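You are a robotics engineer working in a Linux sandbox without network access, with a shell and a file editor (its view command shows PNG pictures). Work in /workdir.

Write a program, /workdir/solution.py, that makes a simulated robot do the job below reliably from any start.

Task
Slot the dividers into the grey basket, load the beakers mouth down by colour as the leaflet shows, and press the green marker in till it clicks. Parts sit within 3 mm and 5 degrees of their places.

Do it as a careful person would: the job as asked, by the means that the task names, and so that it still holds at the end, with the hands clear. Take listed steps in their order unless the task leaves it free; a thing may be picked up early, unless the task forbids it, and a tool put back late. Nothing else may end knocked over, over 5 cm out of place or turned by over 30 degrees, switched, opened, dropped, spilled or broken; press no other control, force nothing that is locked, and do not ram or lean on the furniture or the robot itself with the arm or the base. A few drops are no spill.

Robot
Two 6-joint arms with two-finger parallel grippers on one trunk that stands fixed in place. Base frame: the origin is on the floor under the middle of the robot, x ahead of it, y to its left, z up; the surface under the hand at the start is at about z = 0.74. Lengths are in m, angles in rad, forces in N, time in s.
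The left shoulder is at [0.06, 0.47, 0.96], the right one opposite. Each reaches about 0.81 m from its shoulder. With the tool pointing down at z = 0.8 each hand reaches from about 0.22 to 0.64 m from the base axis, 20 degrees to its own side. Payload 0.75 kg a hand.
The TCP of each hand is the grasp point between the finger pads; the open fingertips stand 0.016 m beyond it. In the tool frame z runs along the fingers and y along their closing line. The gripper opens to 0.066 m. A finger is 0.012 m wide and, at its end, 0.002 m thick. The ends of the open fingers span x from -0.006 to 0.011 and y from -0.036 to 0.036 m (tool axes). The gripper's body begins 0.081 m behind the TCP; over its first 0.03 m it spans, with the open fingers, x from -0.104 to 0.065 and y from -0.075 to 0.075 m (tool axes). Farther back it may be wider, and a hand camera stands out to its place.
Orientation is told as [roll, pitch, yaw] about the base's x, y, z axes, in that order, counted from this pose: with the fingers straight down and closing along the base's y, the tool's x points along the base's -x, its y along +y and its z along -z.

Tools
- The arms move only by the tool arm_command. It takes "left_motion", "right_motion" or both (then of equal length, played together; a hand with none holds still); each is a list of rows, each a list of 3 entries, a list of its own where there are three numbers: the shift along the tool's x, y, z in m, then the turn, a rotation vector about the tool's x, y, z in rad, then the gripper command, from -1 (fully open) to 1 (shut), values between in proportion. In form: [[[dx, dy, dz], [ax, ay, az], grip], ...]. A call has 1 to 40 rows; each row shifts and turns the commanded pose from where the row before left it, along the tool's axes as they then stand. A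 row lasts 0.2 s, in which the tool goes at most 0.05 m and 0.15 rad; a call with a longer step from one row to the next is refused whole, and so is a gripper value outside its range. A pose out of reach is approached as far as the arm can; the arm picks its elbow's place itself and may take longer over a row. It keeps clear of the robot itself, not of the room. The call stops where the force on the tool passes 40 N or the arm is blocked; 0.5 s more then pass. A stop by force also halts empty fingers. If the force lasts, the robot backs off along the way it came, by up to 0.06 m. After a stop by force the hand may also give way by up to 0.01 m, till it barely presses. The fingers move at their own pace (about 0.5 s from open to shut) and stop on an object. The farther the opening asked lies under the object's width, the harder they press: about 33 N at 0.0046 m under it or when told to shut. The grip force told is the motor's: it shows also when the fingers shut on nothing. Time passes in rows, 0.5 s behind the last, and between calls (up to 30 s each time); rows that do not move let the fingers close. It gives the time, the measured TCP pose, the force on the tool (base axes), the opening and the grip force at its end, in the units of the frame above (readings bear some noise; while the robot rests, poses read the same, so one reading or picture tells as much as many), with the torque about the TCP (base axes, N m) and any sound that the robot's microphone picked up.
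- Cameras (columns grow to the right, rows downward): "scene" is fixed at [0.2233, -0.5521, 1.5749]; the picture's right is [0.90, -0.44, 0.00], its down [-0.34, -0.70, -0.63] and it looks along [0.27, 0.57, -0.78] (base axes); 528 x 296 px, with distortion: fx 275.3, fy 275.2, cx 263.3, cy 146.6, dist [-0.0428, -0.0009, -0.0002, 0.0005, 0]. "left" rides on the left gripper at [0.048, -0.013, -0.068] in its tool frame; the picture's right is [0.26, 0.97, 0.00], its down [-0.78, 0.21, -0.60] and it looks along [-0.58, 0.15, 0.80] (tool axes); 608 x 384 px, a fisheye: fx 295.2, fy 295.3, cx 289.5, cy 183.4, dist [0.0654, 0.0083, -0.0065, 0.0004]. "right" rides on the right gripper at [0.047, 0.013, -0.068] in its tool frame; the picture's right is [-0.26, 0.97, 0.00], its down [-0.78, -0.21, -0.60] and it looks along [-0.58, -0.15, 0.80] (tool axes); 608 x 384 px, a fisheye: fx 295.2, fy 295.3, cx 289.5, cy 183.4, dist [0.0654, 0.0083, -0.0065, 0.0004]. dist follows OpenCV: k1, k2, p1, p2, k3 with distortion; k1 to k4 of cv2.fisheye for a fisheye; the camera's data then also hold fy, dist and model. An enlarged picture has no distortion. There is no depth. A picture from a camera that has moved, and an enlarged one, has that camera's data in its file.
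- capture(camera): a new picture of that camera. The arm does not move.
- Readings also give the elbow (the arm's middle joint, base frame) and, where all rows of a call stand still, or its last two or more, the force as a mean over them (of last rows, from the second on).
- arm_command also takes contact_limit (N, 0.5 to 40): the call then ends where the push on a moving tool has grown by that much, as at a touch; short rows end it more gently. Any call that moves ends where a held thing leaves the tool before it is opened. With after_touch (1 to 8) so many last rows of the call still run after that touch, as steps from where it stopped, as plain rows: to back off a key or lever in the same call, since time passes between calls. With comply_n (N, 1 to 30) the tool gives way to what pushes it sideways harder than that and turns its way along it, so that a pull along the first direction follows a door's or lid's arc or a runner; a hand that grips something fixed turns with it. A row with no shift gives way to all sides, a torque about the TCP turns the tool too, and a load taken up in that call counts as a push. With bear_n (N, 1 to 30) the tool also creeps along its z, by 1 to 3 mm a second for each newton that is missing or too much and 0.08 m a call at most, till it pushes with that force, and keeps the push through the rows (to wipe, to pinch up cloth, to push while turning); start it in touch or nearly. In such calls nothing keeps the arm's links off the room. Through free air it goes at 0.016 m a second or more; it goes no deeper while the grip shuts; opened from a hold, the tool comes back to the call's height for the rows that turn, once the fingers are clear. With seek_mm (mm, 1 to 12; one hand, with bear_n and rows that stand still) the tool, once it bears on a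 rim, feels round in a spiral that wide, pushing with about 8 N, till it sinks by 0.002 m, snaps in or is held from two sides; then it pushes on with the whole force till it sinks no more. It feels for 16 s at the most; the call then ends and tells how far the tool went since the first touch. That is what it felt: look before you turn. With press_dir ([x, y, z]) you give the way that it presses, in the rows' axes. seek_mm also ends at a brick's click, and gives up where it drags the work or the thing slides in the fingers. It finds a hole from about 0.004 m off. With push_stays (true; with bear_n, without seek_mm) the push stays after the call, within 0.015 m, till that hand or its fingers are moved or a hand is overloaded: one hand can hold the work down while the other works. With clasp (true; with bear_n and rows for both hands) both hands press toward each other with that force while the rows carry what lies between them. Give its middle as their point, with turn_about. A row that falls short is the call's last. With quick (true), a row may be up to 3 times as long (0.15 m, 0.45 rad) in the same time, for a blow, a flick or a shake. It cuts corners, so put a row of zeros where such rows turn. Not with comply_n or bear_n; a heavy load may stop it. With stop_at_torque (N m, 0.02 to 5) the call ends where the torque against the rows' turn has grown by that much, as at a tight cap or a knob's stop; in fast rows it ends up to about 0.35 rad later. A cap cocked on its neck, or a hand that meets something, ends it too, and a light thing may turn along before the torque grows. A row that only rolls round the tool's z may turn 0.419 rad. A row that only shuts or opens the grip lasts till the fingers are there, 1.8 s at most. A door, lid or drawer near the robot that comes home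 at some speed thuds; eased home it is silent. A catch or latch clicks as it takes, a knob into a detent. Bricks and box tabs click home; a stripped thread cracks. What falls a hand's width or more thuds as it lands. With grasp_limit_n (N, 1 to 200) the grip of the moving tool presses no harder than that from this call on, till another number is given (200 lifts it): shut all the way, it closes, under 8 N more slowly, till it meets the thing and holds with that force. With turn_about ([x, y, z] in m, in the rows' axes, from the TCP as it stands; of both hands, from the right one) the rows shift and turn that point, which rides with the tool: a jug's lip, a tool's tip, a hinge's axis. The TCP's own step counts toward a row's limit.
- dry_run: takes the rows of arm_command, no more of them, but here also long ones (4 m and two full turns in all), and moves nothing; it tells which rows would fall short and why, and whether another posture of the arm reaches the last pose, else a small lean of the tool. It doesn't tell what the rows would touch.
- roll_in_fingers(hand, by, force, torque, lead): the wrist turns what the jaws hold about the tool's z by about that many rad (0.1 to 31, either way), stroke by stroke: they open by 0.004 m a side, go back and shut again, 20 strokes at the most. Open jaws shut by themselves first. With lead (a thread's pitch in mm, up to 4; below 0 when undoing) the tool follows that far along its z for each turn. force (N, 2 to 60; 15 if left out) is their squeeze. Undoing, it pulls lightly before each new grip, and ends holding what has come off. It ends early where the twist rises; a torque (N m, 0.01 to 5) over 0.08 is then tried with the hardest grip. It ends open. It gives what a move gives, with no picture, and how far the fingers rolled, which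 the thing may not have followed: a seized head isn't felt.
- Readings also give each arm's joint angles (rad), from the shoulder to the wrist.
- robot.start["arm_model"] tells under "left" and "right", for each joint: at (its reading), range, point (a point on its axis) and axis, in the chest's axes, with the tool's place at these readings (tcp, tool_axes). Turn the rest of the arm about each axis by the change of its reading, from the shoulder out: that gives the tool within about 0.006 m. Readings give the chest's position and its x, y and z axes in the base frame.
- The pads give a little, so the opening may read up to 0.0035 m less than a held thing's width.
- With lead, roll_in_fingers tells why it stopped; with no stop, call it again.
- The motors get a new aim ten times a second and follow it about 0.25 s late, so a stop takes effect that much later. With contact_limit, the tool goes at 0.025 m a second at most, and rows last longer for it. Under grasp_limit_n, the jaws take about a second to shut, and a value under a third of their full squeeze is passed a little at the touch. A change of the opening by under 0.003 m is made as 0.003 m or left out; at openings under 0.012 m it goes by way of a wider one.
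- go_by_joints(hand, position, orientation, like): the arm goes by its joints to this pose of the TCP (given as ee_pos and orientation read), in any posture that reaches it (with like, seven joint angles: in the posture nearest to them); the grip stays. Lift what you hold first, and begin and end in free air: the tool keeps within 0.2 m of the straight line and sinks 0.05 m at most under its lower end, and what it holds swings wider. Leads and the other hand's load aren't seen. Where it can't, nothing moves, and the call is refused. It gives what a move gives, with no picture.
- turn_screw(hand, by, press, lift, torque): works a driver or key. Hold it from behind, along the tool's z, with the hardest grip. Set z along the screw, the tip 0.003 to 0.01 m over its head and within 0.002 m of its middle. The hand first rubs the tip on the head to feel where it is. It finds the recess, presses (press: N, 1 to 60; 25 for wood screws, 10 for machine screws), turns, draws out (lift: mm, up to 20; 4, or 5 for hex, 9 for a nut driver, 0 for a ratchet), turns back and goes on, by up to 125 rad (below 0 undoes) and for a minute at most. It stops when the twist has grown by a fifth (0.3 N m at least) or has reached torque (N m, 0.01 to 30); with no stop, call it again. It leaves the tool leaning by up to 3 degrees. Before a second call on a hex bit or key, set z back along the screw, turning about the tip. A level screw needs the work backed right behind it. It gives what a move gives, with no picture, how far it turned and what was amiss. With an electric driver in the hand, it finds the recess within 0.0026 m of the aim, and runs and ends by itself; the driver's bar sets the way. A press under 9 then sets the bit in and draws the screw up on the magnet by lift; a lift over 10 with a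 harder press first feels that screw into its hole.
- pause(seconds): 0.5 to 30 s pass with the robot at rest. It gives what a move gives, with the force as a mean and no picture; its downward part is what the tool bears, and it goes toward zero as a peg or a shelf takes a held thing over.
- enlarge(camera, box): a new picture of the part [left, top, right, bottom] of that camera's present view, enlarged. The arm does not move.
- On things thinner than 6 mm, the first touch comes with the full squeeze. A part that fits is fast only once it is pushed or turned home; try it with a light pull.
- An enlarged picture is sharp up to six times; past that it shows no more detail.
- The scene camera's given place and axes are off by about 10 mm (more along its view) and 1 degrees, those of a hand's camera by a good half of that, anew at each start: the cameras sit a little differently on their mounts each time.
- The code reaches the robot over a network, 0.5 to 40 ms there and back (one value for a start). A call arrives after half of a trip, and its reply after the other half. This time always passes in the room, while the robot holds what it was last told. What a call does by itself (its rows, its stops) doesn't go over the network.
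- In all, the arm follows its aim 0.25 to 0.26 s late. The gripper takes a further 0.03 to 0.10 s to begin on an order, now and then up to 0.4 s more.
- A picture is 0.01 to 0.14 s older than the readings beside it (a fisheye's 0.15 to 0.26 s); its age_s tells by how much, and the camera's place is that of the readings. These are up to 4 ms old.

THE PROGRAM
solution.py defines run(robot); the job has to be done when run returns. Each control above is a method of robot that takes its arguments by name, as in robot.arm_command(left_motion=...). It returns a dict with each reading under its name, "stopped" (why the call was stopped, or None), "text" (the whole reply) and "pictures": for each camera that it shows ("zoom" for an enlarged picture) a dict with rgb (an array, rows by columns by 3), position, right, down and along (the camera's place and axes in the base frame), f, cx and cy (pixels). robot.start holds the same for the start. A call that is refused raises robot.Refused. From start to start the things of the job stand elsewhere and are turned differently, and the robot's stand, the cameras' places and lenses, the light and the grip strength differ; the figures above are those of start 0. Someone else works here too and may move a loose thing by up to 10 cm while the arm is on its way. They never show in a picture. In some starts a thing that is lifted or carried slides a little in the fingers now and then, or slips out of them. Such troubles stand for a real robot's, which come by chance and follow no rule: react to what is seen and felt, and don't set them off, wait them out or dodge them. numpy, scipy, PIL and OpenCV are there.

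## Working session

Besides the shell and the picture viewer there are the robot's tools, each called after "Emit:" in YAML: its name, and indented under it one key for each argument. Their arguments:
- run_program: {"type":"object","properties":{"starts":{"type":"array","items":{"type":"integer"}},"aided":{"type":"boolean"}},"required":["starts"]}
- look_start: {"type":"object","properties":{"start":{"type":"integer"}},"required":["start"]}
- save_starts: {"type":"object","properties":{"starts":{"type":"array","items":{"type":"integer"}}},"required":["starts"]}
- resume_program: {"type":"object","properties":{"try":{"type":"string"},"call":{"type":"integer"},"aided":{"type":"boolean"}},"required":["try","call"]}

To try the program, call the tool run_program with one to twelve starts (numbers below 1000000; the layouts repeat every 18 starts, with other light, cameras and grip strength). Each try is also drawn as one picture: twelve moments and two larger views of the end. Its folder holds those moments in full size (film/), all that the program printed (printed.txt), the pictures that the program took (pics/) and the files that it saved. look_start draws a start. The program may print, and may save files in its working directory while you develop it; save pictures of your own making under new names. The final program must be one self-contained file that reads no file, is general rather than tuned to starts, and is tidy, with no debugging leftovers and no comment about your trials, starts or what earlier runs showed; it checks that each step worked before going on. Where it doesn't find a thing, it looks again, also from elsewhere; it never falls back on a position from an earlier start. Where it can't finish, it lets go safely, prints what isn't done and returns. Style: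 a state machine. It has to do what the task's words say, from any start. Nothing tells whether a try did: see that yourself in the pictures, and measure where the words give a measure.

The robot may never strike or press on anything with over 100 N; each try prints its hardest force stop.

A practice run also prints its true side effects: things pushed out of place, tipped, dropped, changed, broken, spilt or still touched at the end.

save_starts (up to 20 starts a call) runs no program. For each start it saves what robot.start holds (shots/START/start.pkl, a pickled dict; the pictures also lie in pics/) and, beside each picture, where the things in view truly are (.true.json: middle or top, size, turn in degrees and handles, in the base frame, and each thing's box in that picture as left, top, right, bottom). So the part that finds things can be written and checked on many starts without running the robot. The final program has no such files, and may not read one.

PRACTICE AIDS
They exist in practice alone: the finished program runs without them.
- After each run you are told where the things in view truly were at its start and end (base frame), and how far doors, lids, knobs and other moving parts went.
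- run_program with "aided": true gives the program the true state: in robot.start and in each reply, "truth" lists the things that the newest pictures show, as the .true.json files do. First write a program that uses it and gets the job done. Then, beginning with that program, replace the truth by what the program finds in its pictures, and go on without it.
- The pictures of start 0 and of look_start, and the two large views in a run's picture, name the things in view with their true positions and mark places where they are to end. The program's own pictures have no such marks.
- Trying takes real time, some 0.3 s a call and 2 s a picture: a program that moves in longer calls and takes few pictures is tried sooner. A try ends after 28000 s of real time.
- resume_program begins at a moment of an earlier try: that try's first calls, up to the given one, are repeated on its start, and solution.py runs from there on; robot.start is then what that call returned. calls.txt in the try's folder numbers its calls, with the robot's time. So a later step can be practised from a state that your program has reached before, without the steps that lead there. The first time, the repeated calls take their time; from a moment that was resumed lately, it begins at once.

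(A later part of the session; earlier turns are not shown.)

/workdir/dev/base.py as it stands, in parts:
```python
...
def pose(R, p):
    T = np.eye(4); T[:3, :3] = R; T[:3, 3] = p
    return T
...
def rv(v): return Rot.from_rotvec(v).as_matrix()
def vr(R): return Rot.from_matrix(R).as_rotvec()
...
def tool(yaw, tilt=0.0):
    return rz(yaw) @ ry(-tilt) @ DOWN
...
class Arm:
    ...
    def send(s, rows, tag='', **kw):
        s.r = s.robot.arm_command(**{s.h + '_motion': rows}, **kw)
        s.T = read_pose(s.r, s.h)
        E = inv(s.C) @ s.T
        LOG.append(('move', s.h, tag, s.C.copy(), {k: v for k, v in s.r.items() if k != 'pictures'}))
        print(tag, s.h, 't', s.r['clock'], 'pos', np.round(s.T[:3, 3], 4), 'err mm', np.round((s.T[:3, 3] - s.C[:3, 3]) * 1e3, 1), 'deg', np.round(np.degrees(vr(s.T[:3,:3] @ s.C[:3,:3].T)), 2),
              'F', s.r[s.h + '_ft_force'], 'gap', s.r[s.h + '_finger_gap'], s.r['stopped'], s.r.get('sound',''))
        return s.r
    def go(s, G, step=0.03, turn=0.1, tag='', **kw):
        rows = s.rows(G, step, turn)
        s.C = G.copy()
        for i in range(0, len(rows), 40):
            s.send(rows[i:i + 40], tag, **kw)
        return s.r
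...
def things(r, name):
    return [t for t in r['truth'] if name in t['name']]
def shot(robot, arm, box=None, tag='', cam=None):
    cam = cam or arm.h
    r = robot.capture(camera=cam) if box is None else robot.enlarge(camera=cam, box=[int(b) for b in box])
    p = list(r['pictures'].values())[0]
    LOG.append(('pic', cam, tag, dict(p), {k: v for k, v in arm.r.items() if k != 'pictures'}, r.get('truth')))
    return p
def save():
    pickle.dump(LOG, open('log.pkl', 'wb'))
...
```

Emit:
run_program:
  starts: [13]
  aided: true

```text
start 13: the program ran to its end; ended at 25 s after 33 calls; force stops 0; side effects: none; picture: runs/004_start13/film.png
truly, at the start (base frame, m): grey beaker basket middle [0.517, 0.223, 0.766], turned -91.0 degrees; long black divider middle [0.398, 0.499, 0.768], turned -89.0 degrees; short white divider middle [0.45, 0.5, 0.768], turned 91.0 degrees; long black divider middle [0.502, 0.501, 0.768], turned -89.0 degrees; short white divider middle [0.554, 0.502, 0.768], turned 91.0 degrees; blue beaker middle [0.4, 0.041, 0.784], turned 104.0 degrees; blue beaker middle [0.474, -0.108, 0.784], turned 79.0 degrees; blue beaker middle [0.594, -0.229, 0.784], turned 101.0 degrees; yellow beaker middle [0.362, -0.101, 0.784], turned 72.0 degrees; yellow beaker middle [0.467, -0.192, 0.784], turned 81.0 degrees; yellow beaker middle [0.574, 0.003, 0.784], turned 111.0 degrees; red beaker middle [0.352, -0.218, 0.784], turned 98.0 degrees; red beaker middle [0.482, -0.023, 0.784], turned 84.0 degrees; red beaker middle [0.617, -0.094, 0.784], turned 85.0 degrees; green marker middle [0.295, 0.349, 0.756], turned -101.0 degrees; marker block middle [0.295, 0.349, 0.747], turned -101.0 degrees
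truly, at the end (base frame, m): grey beaker basket middle [0.517, 0.223, 0.766], turned -91.0 degrees; long black divider middle [0.398, 0.499, 0.768], turned -89.0 degrees; short white divider middle [0.45, 0.5, 0.768], turned 91.0 degrees; long black divider middle [0.502, 0.501, 0.768], turned -89.0 degrees; short white divider middle [0.554, 0.502, 0.768], turned 91.0 degrees; blue beaker middle [0.4, 0.041, 0.784], turned 104.0 degrees; blue beaker middle [0.474, -0.108, 0.784], turned 79.0 degrees; blue beaker middle [0.594, -0.229, 0.784], turned 101.0 degrees; yellow beaker middle [0.362, -0.101, 0.784], turned 72.0 degrees; yellow beaker middle [0.467, -0.192, 0.784], turned 81.0 degrees; yellow beaker middle [0.574, 0.003, 0.784], turned 111.0 degrees; red beaker middle [0.352, -0.218, 0.784], turned 98.0 degrees; red beaker middle [0.482, -0.023, 0.784], turned 84.0 degrees; red beaker middle [0.617, -0.094, 0.784], turned 85.0 degrees; green marker middle [0.295, 0.349, 0.756], turned -101.0 degrees; leaflet middle [0.775, 0.254, 0.873], turned -95.0 degrees
zero left t 0.8 pos [0.36   0.2131 0.9923] err mm [0.2 0.3 0. ] deg [ 0.46  0.4  -0.12] F [0.4, -0.8, 0.4] gap 0.066 None 
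zero left t 1.5 pos [0.36   0.213  0.9923] err mm [0.2 0.2 0. ] deg [ 0.46  0.4  -0.12] F [0.9, 0.0, -0.2] gap 0.066 None 
zero left t 2.2 pos [0.3599 0.213  0.9922] err mm [ 0.1  0.2 -0.1] deg [ 0.46  0.4  -0.12] F [-0.4, 1.0, 0.2] gap 0.066 None 
 right t 4.9 pos [ 0.3475 -0.3536  1.0068] err mm [-2.5 -3.6  6.8] deg [ 0.    1.83 -0.11] F [-3.5, -1.1, -1.0] gap 0.066 None 
view0 left t 7.2 pos [0.514  0.2213 0.9019] err mm [-3.  -1.7  1.9] deg [0.02 0.4  0.03] F [-7.1, 4.8, -1.5] gap 0.066 None 
zero left t 8.0 pos [0.5149 0.2211 0.9017] err mm [-2.1 -1.9  1.7] deg [-0.03  0.36 -0.09] F [-7.5, 3.7, -1.1] gap 0.066 None 
view1 left t 9.3 pos [0.467  0.2725 0.8582] err mm [ -1.2  -0.7 -11.8] deg [ 0.96  2.05 -0.04] F [5.6, -1.7, 0.0] gap 0.066 None 
zero left t 10.0 pos [0.4663 0.273  0.8572] err mm [ -1.9  -0.2 -12.8] deg [ 0.96  2.05 -0.04] F [4.6, -3.4, -1.3] gap 0.066 None 
view2 left t 12.0 pos [0.4445 0.2337 0.8582] err mm [ -2.8   3.7 -11.8] deg [ 0.89  1.93 -0.18] F [0.9, -1.1, -1.2] gap 0.066 None 
zero left t 12.7 pos [0.4444 0.2334 0.8584] err mm [ -2.9   3.4 -11.6] deg [ 0.88  1.81 -0.18] F [0.9, -1.2, -1.0] gap 0.066 None 
view3 left t 16.3 pos [0.5171 0.2922 0.8709] err mm [-1.9 -0.8  0.9] deg [0.01 0.52 0.11] F [-4.8, 1.3, 0.4] gap 0.066 None 
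zero left t 17.0 pos [0.5173 0.2921 0.8708] err mm [-1.7 -0.9  0.8] deg [ 0.02  0.52 -0.06] F [-4.3, 1.4, -0.6] gap 0.066 None 
view4 left t 19.6 pos [0.5328 0.2353 0.8712] err mm [-1.3  2.   1.2] deg [0.04 0.16 0.69] F [-6.0, 2.8, -0.4] gap 0.066 None 
zero left t 20.3 pos [0.5329 0.2351 0.8712] err mm [-1.2  1.8  1.2] deg [0.04 0.16 0.57] F [-5.3, 1.8, -0.4] gap 0.066 None 
view5 left t 23.1 pos [0.5228 0.2235 0.8656] err mm [18.2 16.2 -4.4] deg [  1.34  -0.13 106.45] F [3.3, -1.1, 0.7] gap 0.066 None 
zero left t 23.8 pos [0.5227 0.2235 0.8655] err mm [18.1 16.2 -4.5] deg [  1.34  -0.13 106.45] F [3.4, -2.3, 0.2] gap 0.066 None 
view6 left t 24.6 pos [0.5214 0.2216 0.8656] err mm [ 74.1 -73.1 -34.4] deg [  32.4   -20.44 -152.98] F [0.2, -0.2, -0.5] gap 0.066 None 
zero left t 25.3 pos [0.5214 0.2216 0.8656] err mm [ 74.1 -73.1 -34.4] deg [  32.36  -20.25 -153.09] F [-1.6, 0.9, 0.6] gap 0.066 None
```

```bash
cd /workdir; ls runs/004_start13 runs/004_start13/pics; cat > dev/mont.py <<'EOF'
import sys
from PIL import Image
def mont(files, cols, out='/tmp/a.png', scale=1.0):
    ims=[Image.open(f).convert('RGB') if isinstance(f,str) else Image.fromarray(f).convert('RGB') for f in files]
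    if scale!=1: ims=[i.resize((int(i.width*scale),int(i.height*scale)),Image.LANCZOS) for i in ims]
    w=max(i.width for i in ims); rows=(len(ims)+cols-1)//cols
    hs=[max(i.height for i in ims[r*cols:(r+1)*cols]) for r in range(rows)]
    W=Image.new('RGB',(w*cols,sum(hs)))
    for k,i in enumerate(ims): W.paste(i,((k%cols)*w,sum(hs[:k//cols])))
    W.save(out)
if __name__=='__main__':
    mont(sys.argv[3:],int(sys.argv[1]),scale=float(sys.argv[2]))
EOF
cd runs/004_start13/pics; python3 /workdir/dev/mont.py 3 1 001_left.png 004_left.png 006_left.png 002_zoom.png 003_zoom.png 005_zoom.png; cat 002_zoom.json 003_zoom.json
```

```text
runs/004_start13:
calls.txt
film
film.png
log.pkl
pics
printed.txt
solution.py

runs/004_start13/pics:
000_left.json
000_left.png
000_right.json
000_right.png
000_scene.json
000_scene.png
008_left.json
008_left.png
009_zoom.json
009_zoom.png
010_zoom.json
010_zoom.png
013_left.json
013_left.png
014_zoom.json
014_zoom.png
018_left.json
018_left.png
019_zoom.json
019_zoom.png
022_left.json
022_left.png
023_zoom.json
023_zoom.png
027_left.json
027_left.png
028_zoom.json
028_zoom.png
031_left.json
031_left.png
032_zoom.json
032_zoom.png
036_left.json
036_left.png
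037_zoom.json
037_zoom.pngTraceback (most recent call last):
  File "/workdir/dev/mont.py", line 12, in <module>
    mont(sys.argv[3:],int(sys.argv[1]),scale=float(sys.argv[2]))
    ~~~~^^^^^^^^^^^^^^^^^^^^^^^^^^^^^^^^^^^^^^^^^^^^^^^^^^^^^^^^
  File "/workdir/dev/mont.py", line 4, in mont
    ims=[Image.open(f).convert('RGB') if isinstance(f,str) else Image.fromarray(f).convert('RGB') for f in files]
         ~~~~~~~~~~^^^
    fp = builtins.open(filename, "rb")
FileNotFoundError: [Errno 2] No such file or directory: '001_left.png'
cat: 002_zoom.json: No such file or directory
cat: 003_zoom.json: No such file or directory
```

View /tmp/a.png

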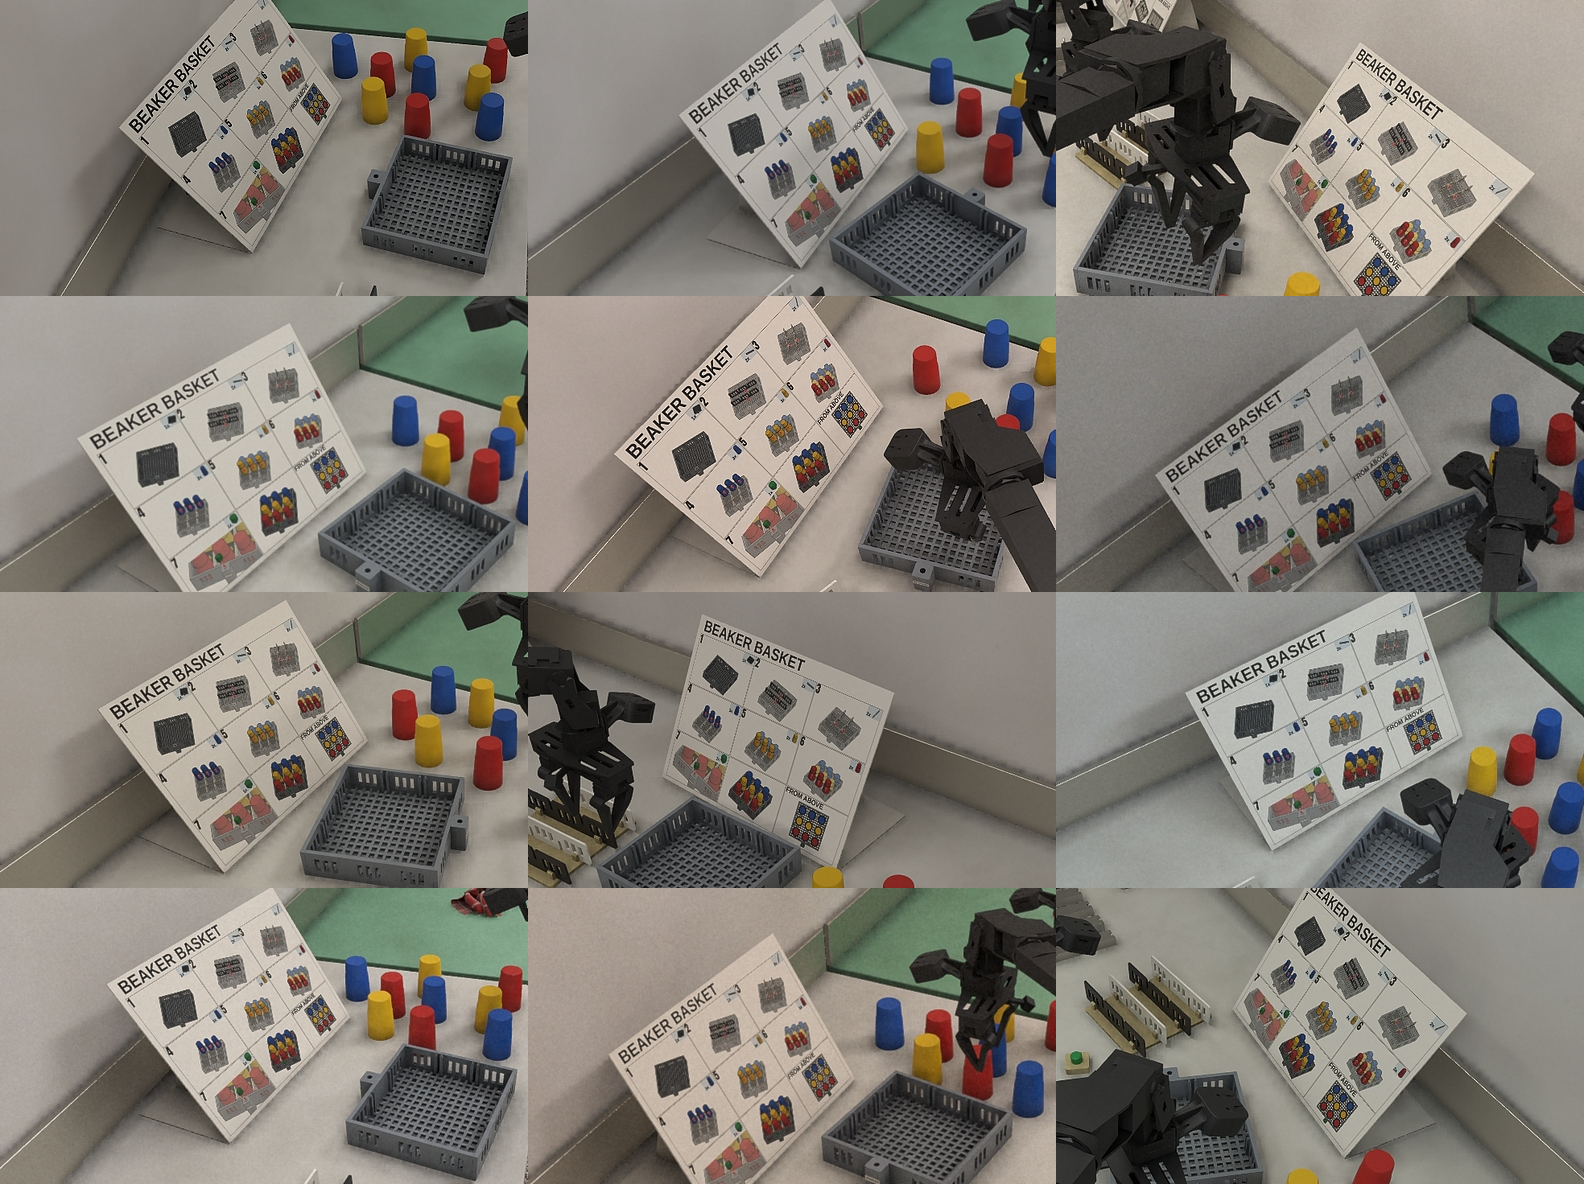

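```bash
cd /workdir/runs/004_start13/pics; python3 /workdir/dev/mont.py 3 1 008_left.png 013_left.png 018_left.png 009_zoom.png 010_zoom.png 019_zoom.png && cat 009_zoom.json 010_zoom.json 019_zoom.json
```

```text
{"position": [0.4891, 0.2295, 0.9807], "right": [0.5249, 0.8481, 0.0721], "down": [0.7872, -0.516, 0.3376], "along": [0.3236, -0.1205, -0.9385], "f": 493.9, "cx": 302.6, "cy": 379.9, "age_s": 0.236}{"position": [0.4891, 0.2295, 0.9807], "right": [0.5249, 0.8481, 0.0722], "down": [0.7872, -0.516, 0.3376], "along": [0.3236, -0.1205, -0.9385], "f": 141.7, "cx": 303.8, "cy": 303.8, "age_s": 0.242}{"position": [0.3981, 0.2234, 0.9276], "right": [-0.1556, 0.9876, 0.0194], "down": [0.8113, 0.1165, 0.573], "along": [0.5636, 0.1049, -0.8194], "f": 493.9, "cx": 302.6, "cy": 379.9, "age_s": 0.25}
```

View /tmp/a.png

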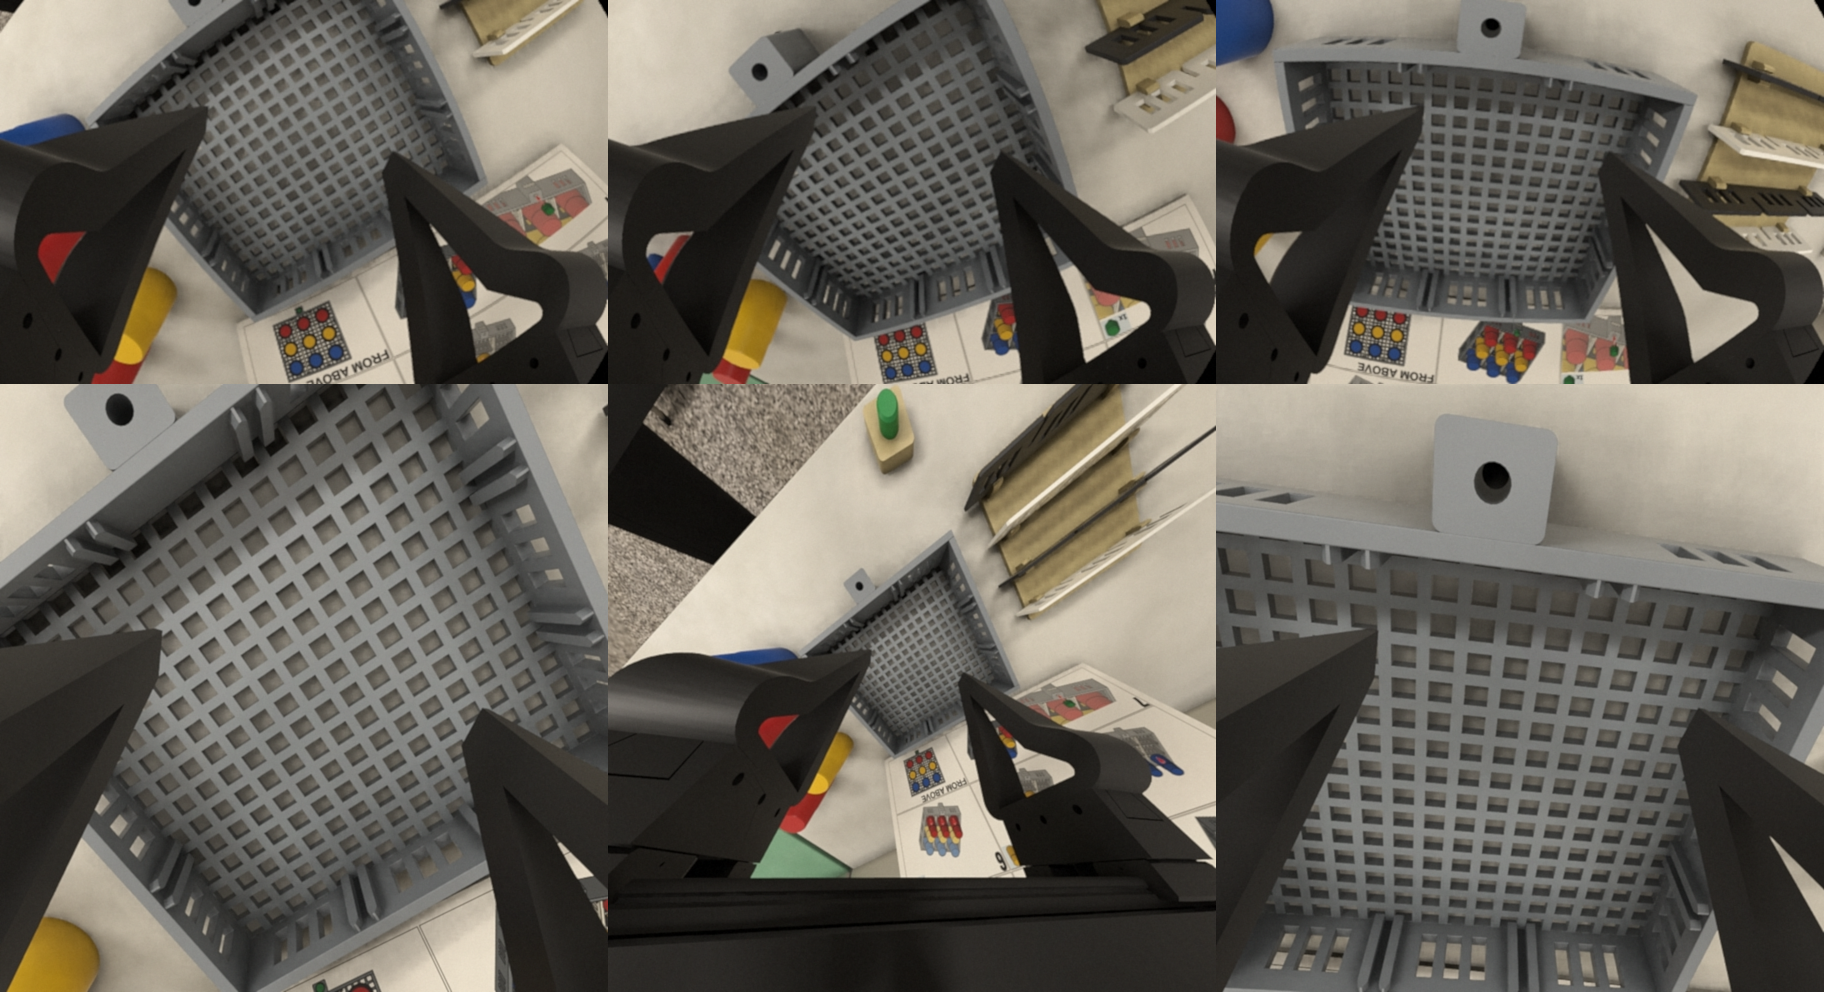

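```bash
cd /workdir; cat > dev/kin.py <<'EOF'
class Chain:
    J = [0, 1, 3, 4, 5, 6]
    def __init__(s, m, chest):
        s.at = np.array(m['at'])[s.J]
        s.range = np.array(m['range'])[s.J]
        s.point = np.array(m['point'])[s.J] + chest
        s.axis = np.array(m['axis'])[s.J]
        s.axis /= np.linalg.norm(s.axis, axis=1)[:, None]
        s.home = pose(Rot.from_matrix(np.array(m['tool_axes']).T).as_matrix(), np.array(m['tcp']) + chest)
    def fk(s, q, jac=False):
        T = np.eye(4); A = []; P = []
        for a, p, d in zip(s.axis, s.point, q - s.at):
            A.append(T[:3, :3] @ a); P.append(T[:3, :3] @ p + T[:3, 3])
            R = rv(a * d)
            T = T @ pose(R, p - R @ p)
        T = T @ s.home
        if not jac: return T
        A = np.array(A)
        return T, np.vstack([np.cross(A, T[:3, 3] - np.array(P)).T, A.T])
    def ik(s, G, q):
        q = q.copy()
        for _ in range(30):
            T, J = s.fk(q, True)
            e = np.r_[G[:3, 3] - T[:3, 3], vr(G[:3, :3] @ T[:3, :3].T)]
            if np.abs(e).max() < 1e-6: break
            d = np.linalg.solve(J.T @ J + 1e-6 * np.eye(6), J.T @ e)
            q += d / max(1, np.abs(d).max() / 0.3)
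        return q
def joints(r, h): return np.array(r[h + '_joint angles'])[Chain.J]
def stitch(robot, arm, box, n, tag, cam=None):
    l, t, r, b = box
    w = (r - l) / n[0]; h = (b - t) / n[1]
    for j in range(n[1]):
        for i in range(n[0]):
            shot(robot, arm, [l + i * w, t + j * h, l + (i + 1) * w, t + (j + 1) * h], tag, cam)
def swing(arm, yaw0, yaw1, tilt0, tilt1, P, tag=''):
    n = int(np.ceil(abs(yaw1 - yaw0) / 1.5)) or 1
    P0 = arm.C[:3, 3].copy()
    for i in range(1, n + 1):
        f = i / n
        arm.go(pose(tool(yaw0 + f * (yaw1 - yaw0), tilt0 + f * (tilt1 - tilt0)), P0 + f * (np.array(P) - P0)), tag=tag)
    arm.send([[[0, 0, 0], [0, 0, 0], arm.grip]], 'zero')
EOF
cat > dev/e2.py <<'EOF'
def run(robot):
    L = Arm(robot, 'left'); R = Arm(robot, 'right')
    b = things(robot.start, 'basket')[0]
    c = np.array(b['centre'])
    R.go(pose(tool(0.0), [0.35, -0.35, 1.0]))
    y0, t0 = 0, 0
    for tag, yaw, tilt, P, box, n in [
        ('top', -0.1, -0.3, [c[0]-0.0, c[1], 0.97], [150, 0, 470, 320], (3, 3)),
        ('side', -1.5, 0.0, [c[0]-0.03, c[1]+0.10, 0.87], [150, 0, 470, 320], (3, 3)),
        ('ribs', -0.1, 0.0, [c[0]+0.01, c[1]+0.04, 0.815], [150, 0, 470, 320], (3, 3)),
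        ('up', -0.1, 0.0, [c[0]-0.05, c[1]+0.04, 0.90], None, None),
        ('rack', 0.2, 0.35, [0.27, 0.5, 0.86], [100, 0, 540, 220], (4, 2)),
        ('racktop', 0.2, -0.2, [0.50, 0.5, 0.93], [100, 0, 540, 220], (4, 2)),
        ('rack2', 3.0, 0.3, [0.60, 0.5, 0.88], [100, 0, 540, 220], (4, 2)),
        ('marker', -1.4, 0.0, [0.295, 0.41, 0.82], [220, 80, 380, 240], (1, 1)),
        ]:
        swing(L, y0, yaw, t0, tilt, P, tag); y0, t0 = yaw, tilt
        if box is None: continue
        shot(robot, L, tag=tag + '_f')
        stitch(robot, L, box, n, tag)
    save()
EOF
cat dev/base.py dev/kin.py dev/e2.py > solution.py; sed -i 's/^        print(tag, s.h/        if tag!="zero": print(tag, s.h/' solution.py dev/base.py
```

```text
(no output)
```

Emit:
run_program:
  starts: [13]
  aided: true

```text
start 13: the program ran to its end; ended at 43 s after 79 calls; force stops 0; side effects: none; picture: runs/005_start13/film.png
truly, at the start (base frame, m): grey beaker basket middle [0.517, 0.223, 0.766], turned -91.0 degrees; long black divider middle [0.398, 0.499, 0.768], turned -89.0 degrees; short white divider middle [0.45, 0.5, 0.768], turned 91.0 degrees; long black divider middle [0.502, 0.501, 0.768], turned -89.0 degrees; short white divider middle [0.554, 0.502, 0.768], turned 91.0 degrees; blue beaker middle [0.4, 0.041, 0.784], turned 104.0 degrees; blue beaker middle [0.474, -0.108, 0.784], turned 79.0 degrees; blue beaker middle [0.594, -0.229, 0.784], turned 101.0 degrees; yellow beaker middle [0.362, -0.101, 0.784], turned 72.0 degrees; yellow beaker middle [0.467, -0.192, 0.784], turned 81.0 degrees; yellow beaker middle [0.574, 0.003, 0.784], turned 111.0 degrees; red beaker middle [0.352, -0.218, 0.784], turned 98.0 degrees; red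 beaker middle [0.482, -0.023, 0.784], turned 84.0 degrees; red beaker middle [0.617, -0.094, 0.784], turned 85.0 degrees; green marker middle [0.295, 0.349, 0.756], turned -101.0 degrees; marker block middle [0.295, 0.349, 0.747], turned -101.0 degrees
truly, at the end (base frame, m): grey beaker basket middle [0.517, 0.223, 0.766], turned -91.0 degrees; long black divider middle [0.398, 0.499, 0.768], turned -89.0 degrees; short white divider middle [0.45, 0.5, 0.768], turned 91.0 degrees; long black divider middle [0.502, 0.501, 0.768], turned -89.0 degrees; short white divider middle [0.554, 0.502, 0.768], turned 91.0 degrees; blue beaker middle [0.4, 0.041, 0.784], turned 104.0 degrees; blue beaker middle [0.474, -0.108, 0.784], turned 79.0 degrees; blue beaker middle [0.594, -0.229, 0.784], turned 101.0 degrees; yellow beaker middle [0.362, -0.101, 0.784], turned 72.0 degrees; yellow beaker middle [0.467, -0.192, 0.784], turned 81.0 degrees; yellow beaker middle [0.574, 0.003, 0.784], turned 111.0 degrees; red beaker middle [0.352, -0.218, 0.784], turned 98.0 degrees; red beaker middle [0.482, -0.023, 0.784], turned 84.0 degrees; red beaker middle [0.617, -0.094, 0.784], turned 85.0 degrees; green marker middle [0.295, 0.349, 0.756], turned -101.0 degrees; marker block middle [0.295, 0.349, 0.747], turned -101.0 degrees
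 right t 2.7 pos [ 0.3451 -0.3525  1.0032] err mm [-4.9 -2.5  3.2] deg [ 0.    1.78 -0.11] F [-3.6, -1.4, -0.8] gap 0.066 None 
top left t 4.7 pos [0.5172 0.2194 0.9709] err mm [ 0.2 -3.6  0.9] deg [-0.78 -1.71  0.12] F [-4.5, 2.2, -3.1] gap 0.066 None 
side left t 9.3 pos [0.4819 0.3215 0.8574] err mm [ -5.1  -1.5 -12.6] deg [0.67 1.89 0.13] F [4.9, -0.9, -1.5] gap 0.066 None 
ribs left t 13.6 pos [0.5242 0.2653 0.818 ] err mm [-2.8  2.3  3. ] deg [0.09 0.34 0.06] F [-5.0, 2.5, 0.1] gap 0.066 None 
up left t 16.0 pos [0.4656 0.2646 0.8878] err mm [ -1.4   1.6 -12.2] deg [0.66 1.43 0.11] F [4.9, -2.5, -0.4] gap 0.066 None 
rack left t 19.5 pos [0.2683 0.4962 0.8624] err mm [-1.7 -3.8  2.4] deg [-0.51  0.6  -0.36] F [2.8, 0.6, -1.0] gap 0.066 None 
racktop left t 22.8 pos [0.4931 0.5023 0.933 ] err mm [-6.9  2.3  3. ] deg [-0.24  0.07  0.16] F [-4.4, -0.1, 0.0] gap 0.066 None 
rack2 left t 27.4 pos [0.5446 0.4994 0.9069] err mm [-5.4 -0.6  1.9] deg [-0.47  0.5  -0.15] F [-3.3, 0.4, 0.2] gap 0.066 None 
rack2 left t 31.0 pos [0.5948 0.4977 0.8816] err mm [-5.2 -2.3  1.6] deg [-0.43  0.47 -0.42] F [-3.0, -1.4, 0.9] gap 0.066 None 
marker left t 35.5 pos [0.4926 0.4704 0.8495] err mm [ -5.7   0.4 -10.5] deg [-0.17  1.75  0.62] F [4.8, -0.5, -2.0] gap 0.066 None 
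marker left t 39.0 pos [0.3918 0.4379 0.8345] err mm [-4.9 -2.1 -5.5] deg [0.04 1.04 0.43] F [2.6, -0.7, -1.5] gap 0.066 None 
marker left t 42.6 pos [0.2925 0.4121 0.819 ] err mm [-2.5  2.1 -1. ] deg [-0.14  0.79  0.63] F [3.6, -0.3, -2.4] gap 0.066 None
```

```bash
cd /workdir; cat > dev/st.py <<'EOF'
import pickle, numpy as np, cv2
def load(run): return pickle.load(open(f'/workdir/runs/{run}/log.pkl','rb'))
def pics(log, tag): return [e[3] for e in log if e[0]=='pic' and e[2]==tag]
def stitched(ps, f=None):
    f = f or min(p['f'] for p in ps)
    lo=np.min([[-p['cx']/p['f'],-p['cy']/p['f']] for p in ps],0); hi=np.max([[(p['rgb'].shape[1]-p['cx'])/p['f'],(p['rgb'].shape[0]-p['cy'])/p['f']] for p in ps],0)
    W,H=((hi-lo)*f).astype(int); cx,cy=-lo*f
    out=np.zeros((H,W,3),np.uint8)
    for p in sorted(ps,key=lambda p:p['f']):
        s=f/p['f']; M=np.array([[s,0,cx-s*p['cx']],[0,s,cy-s*p['cy']]])
        im=cv2.warpAffine(p['rgb'],M,(W,H),flags=cv2.INTER_CUBIC); m=cv2.warpAffine(np.ones(p['rgb'].shape[:2],np.float32),M,(W,H))>0.999
        m=cv2.erode(m.astype(np.uint8),np.ones((3,3)))>0
        out[m]=im[m]
    q=dict(ps[0]); q.update(rgb=out,f=f,cx=cx,cy=cy)
    return q
EOF
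python3 - <<'EOF'
import sys; sys.path.insert(0,'/workdir/dev')
from st import *
from PIL import Image
log=load('005_start13')
for t in ['top','side','ribs','rack','racktop','rack2','marker']:
    q=stitched(pics(log,t)); Image.fromarray(q['rgb']).save(f'/tmp/{t}.png'); print(t,q['rgb'].shape,q['f'],q['cx'],q['cy'])
EOF
```

```text
top (1596, 1599, 3) 1185.4 685.6598279906177 928.8
side (1596, 1599, 3) 1185.4 685.6598279906177 928.8
ribs (1596, 1599, 3) 1185.4 685.6598279906177 928.8
rack (982, 1761, 3) 863.5 707.7982128567618 805.7
racktop (982, 1761, 3) 863.5 707.7982128567618 805.7
rack2 (982, 1761, 3) 863.5 707.7982128567618 805.7
marker (608, 608, 3) 1062.4 262.3 395.6
```

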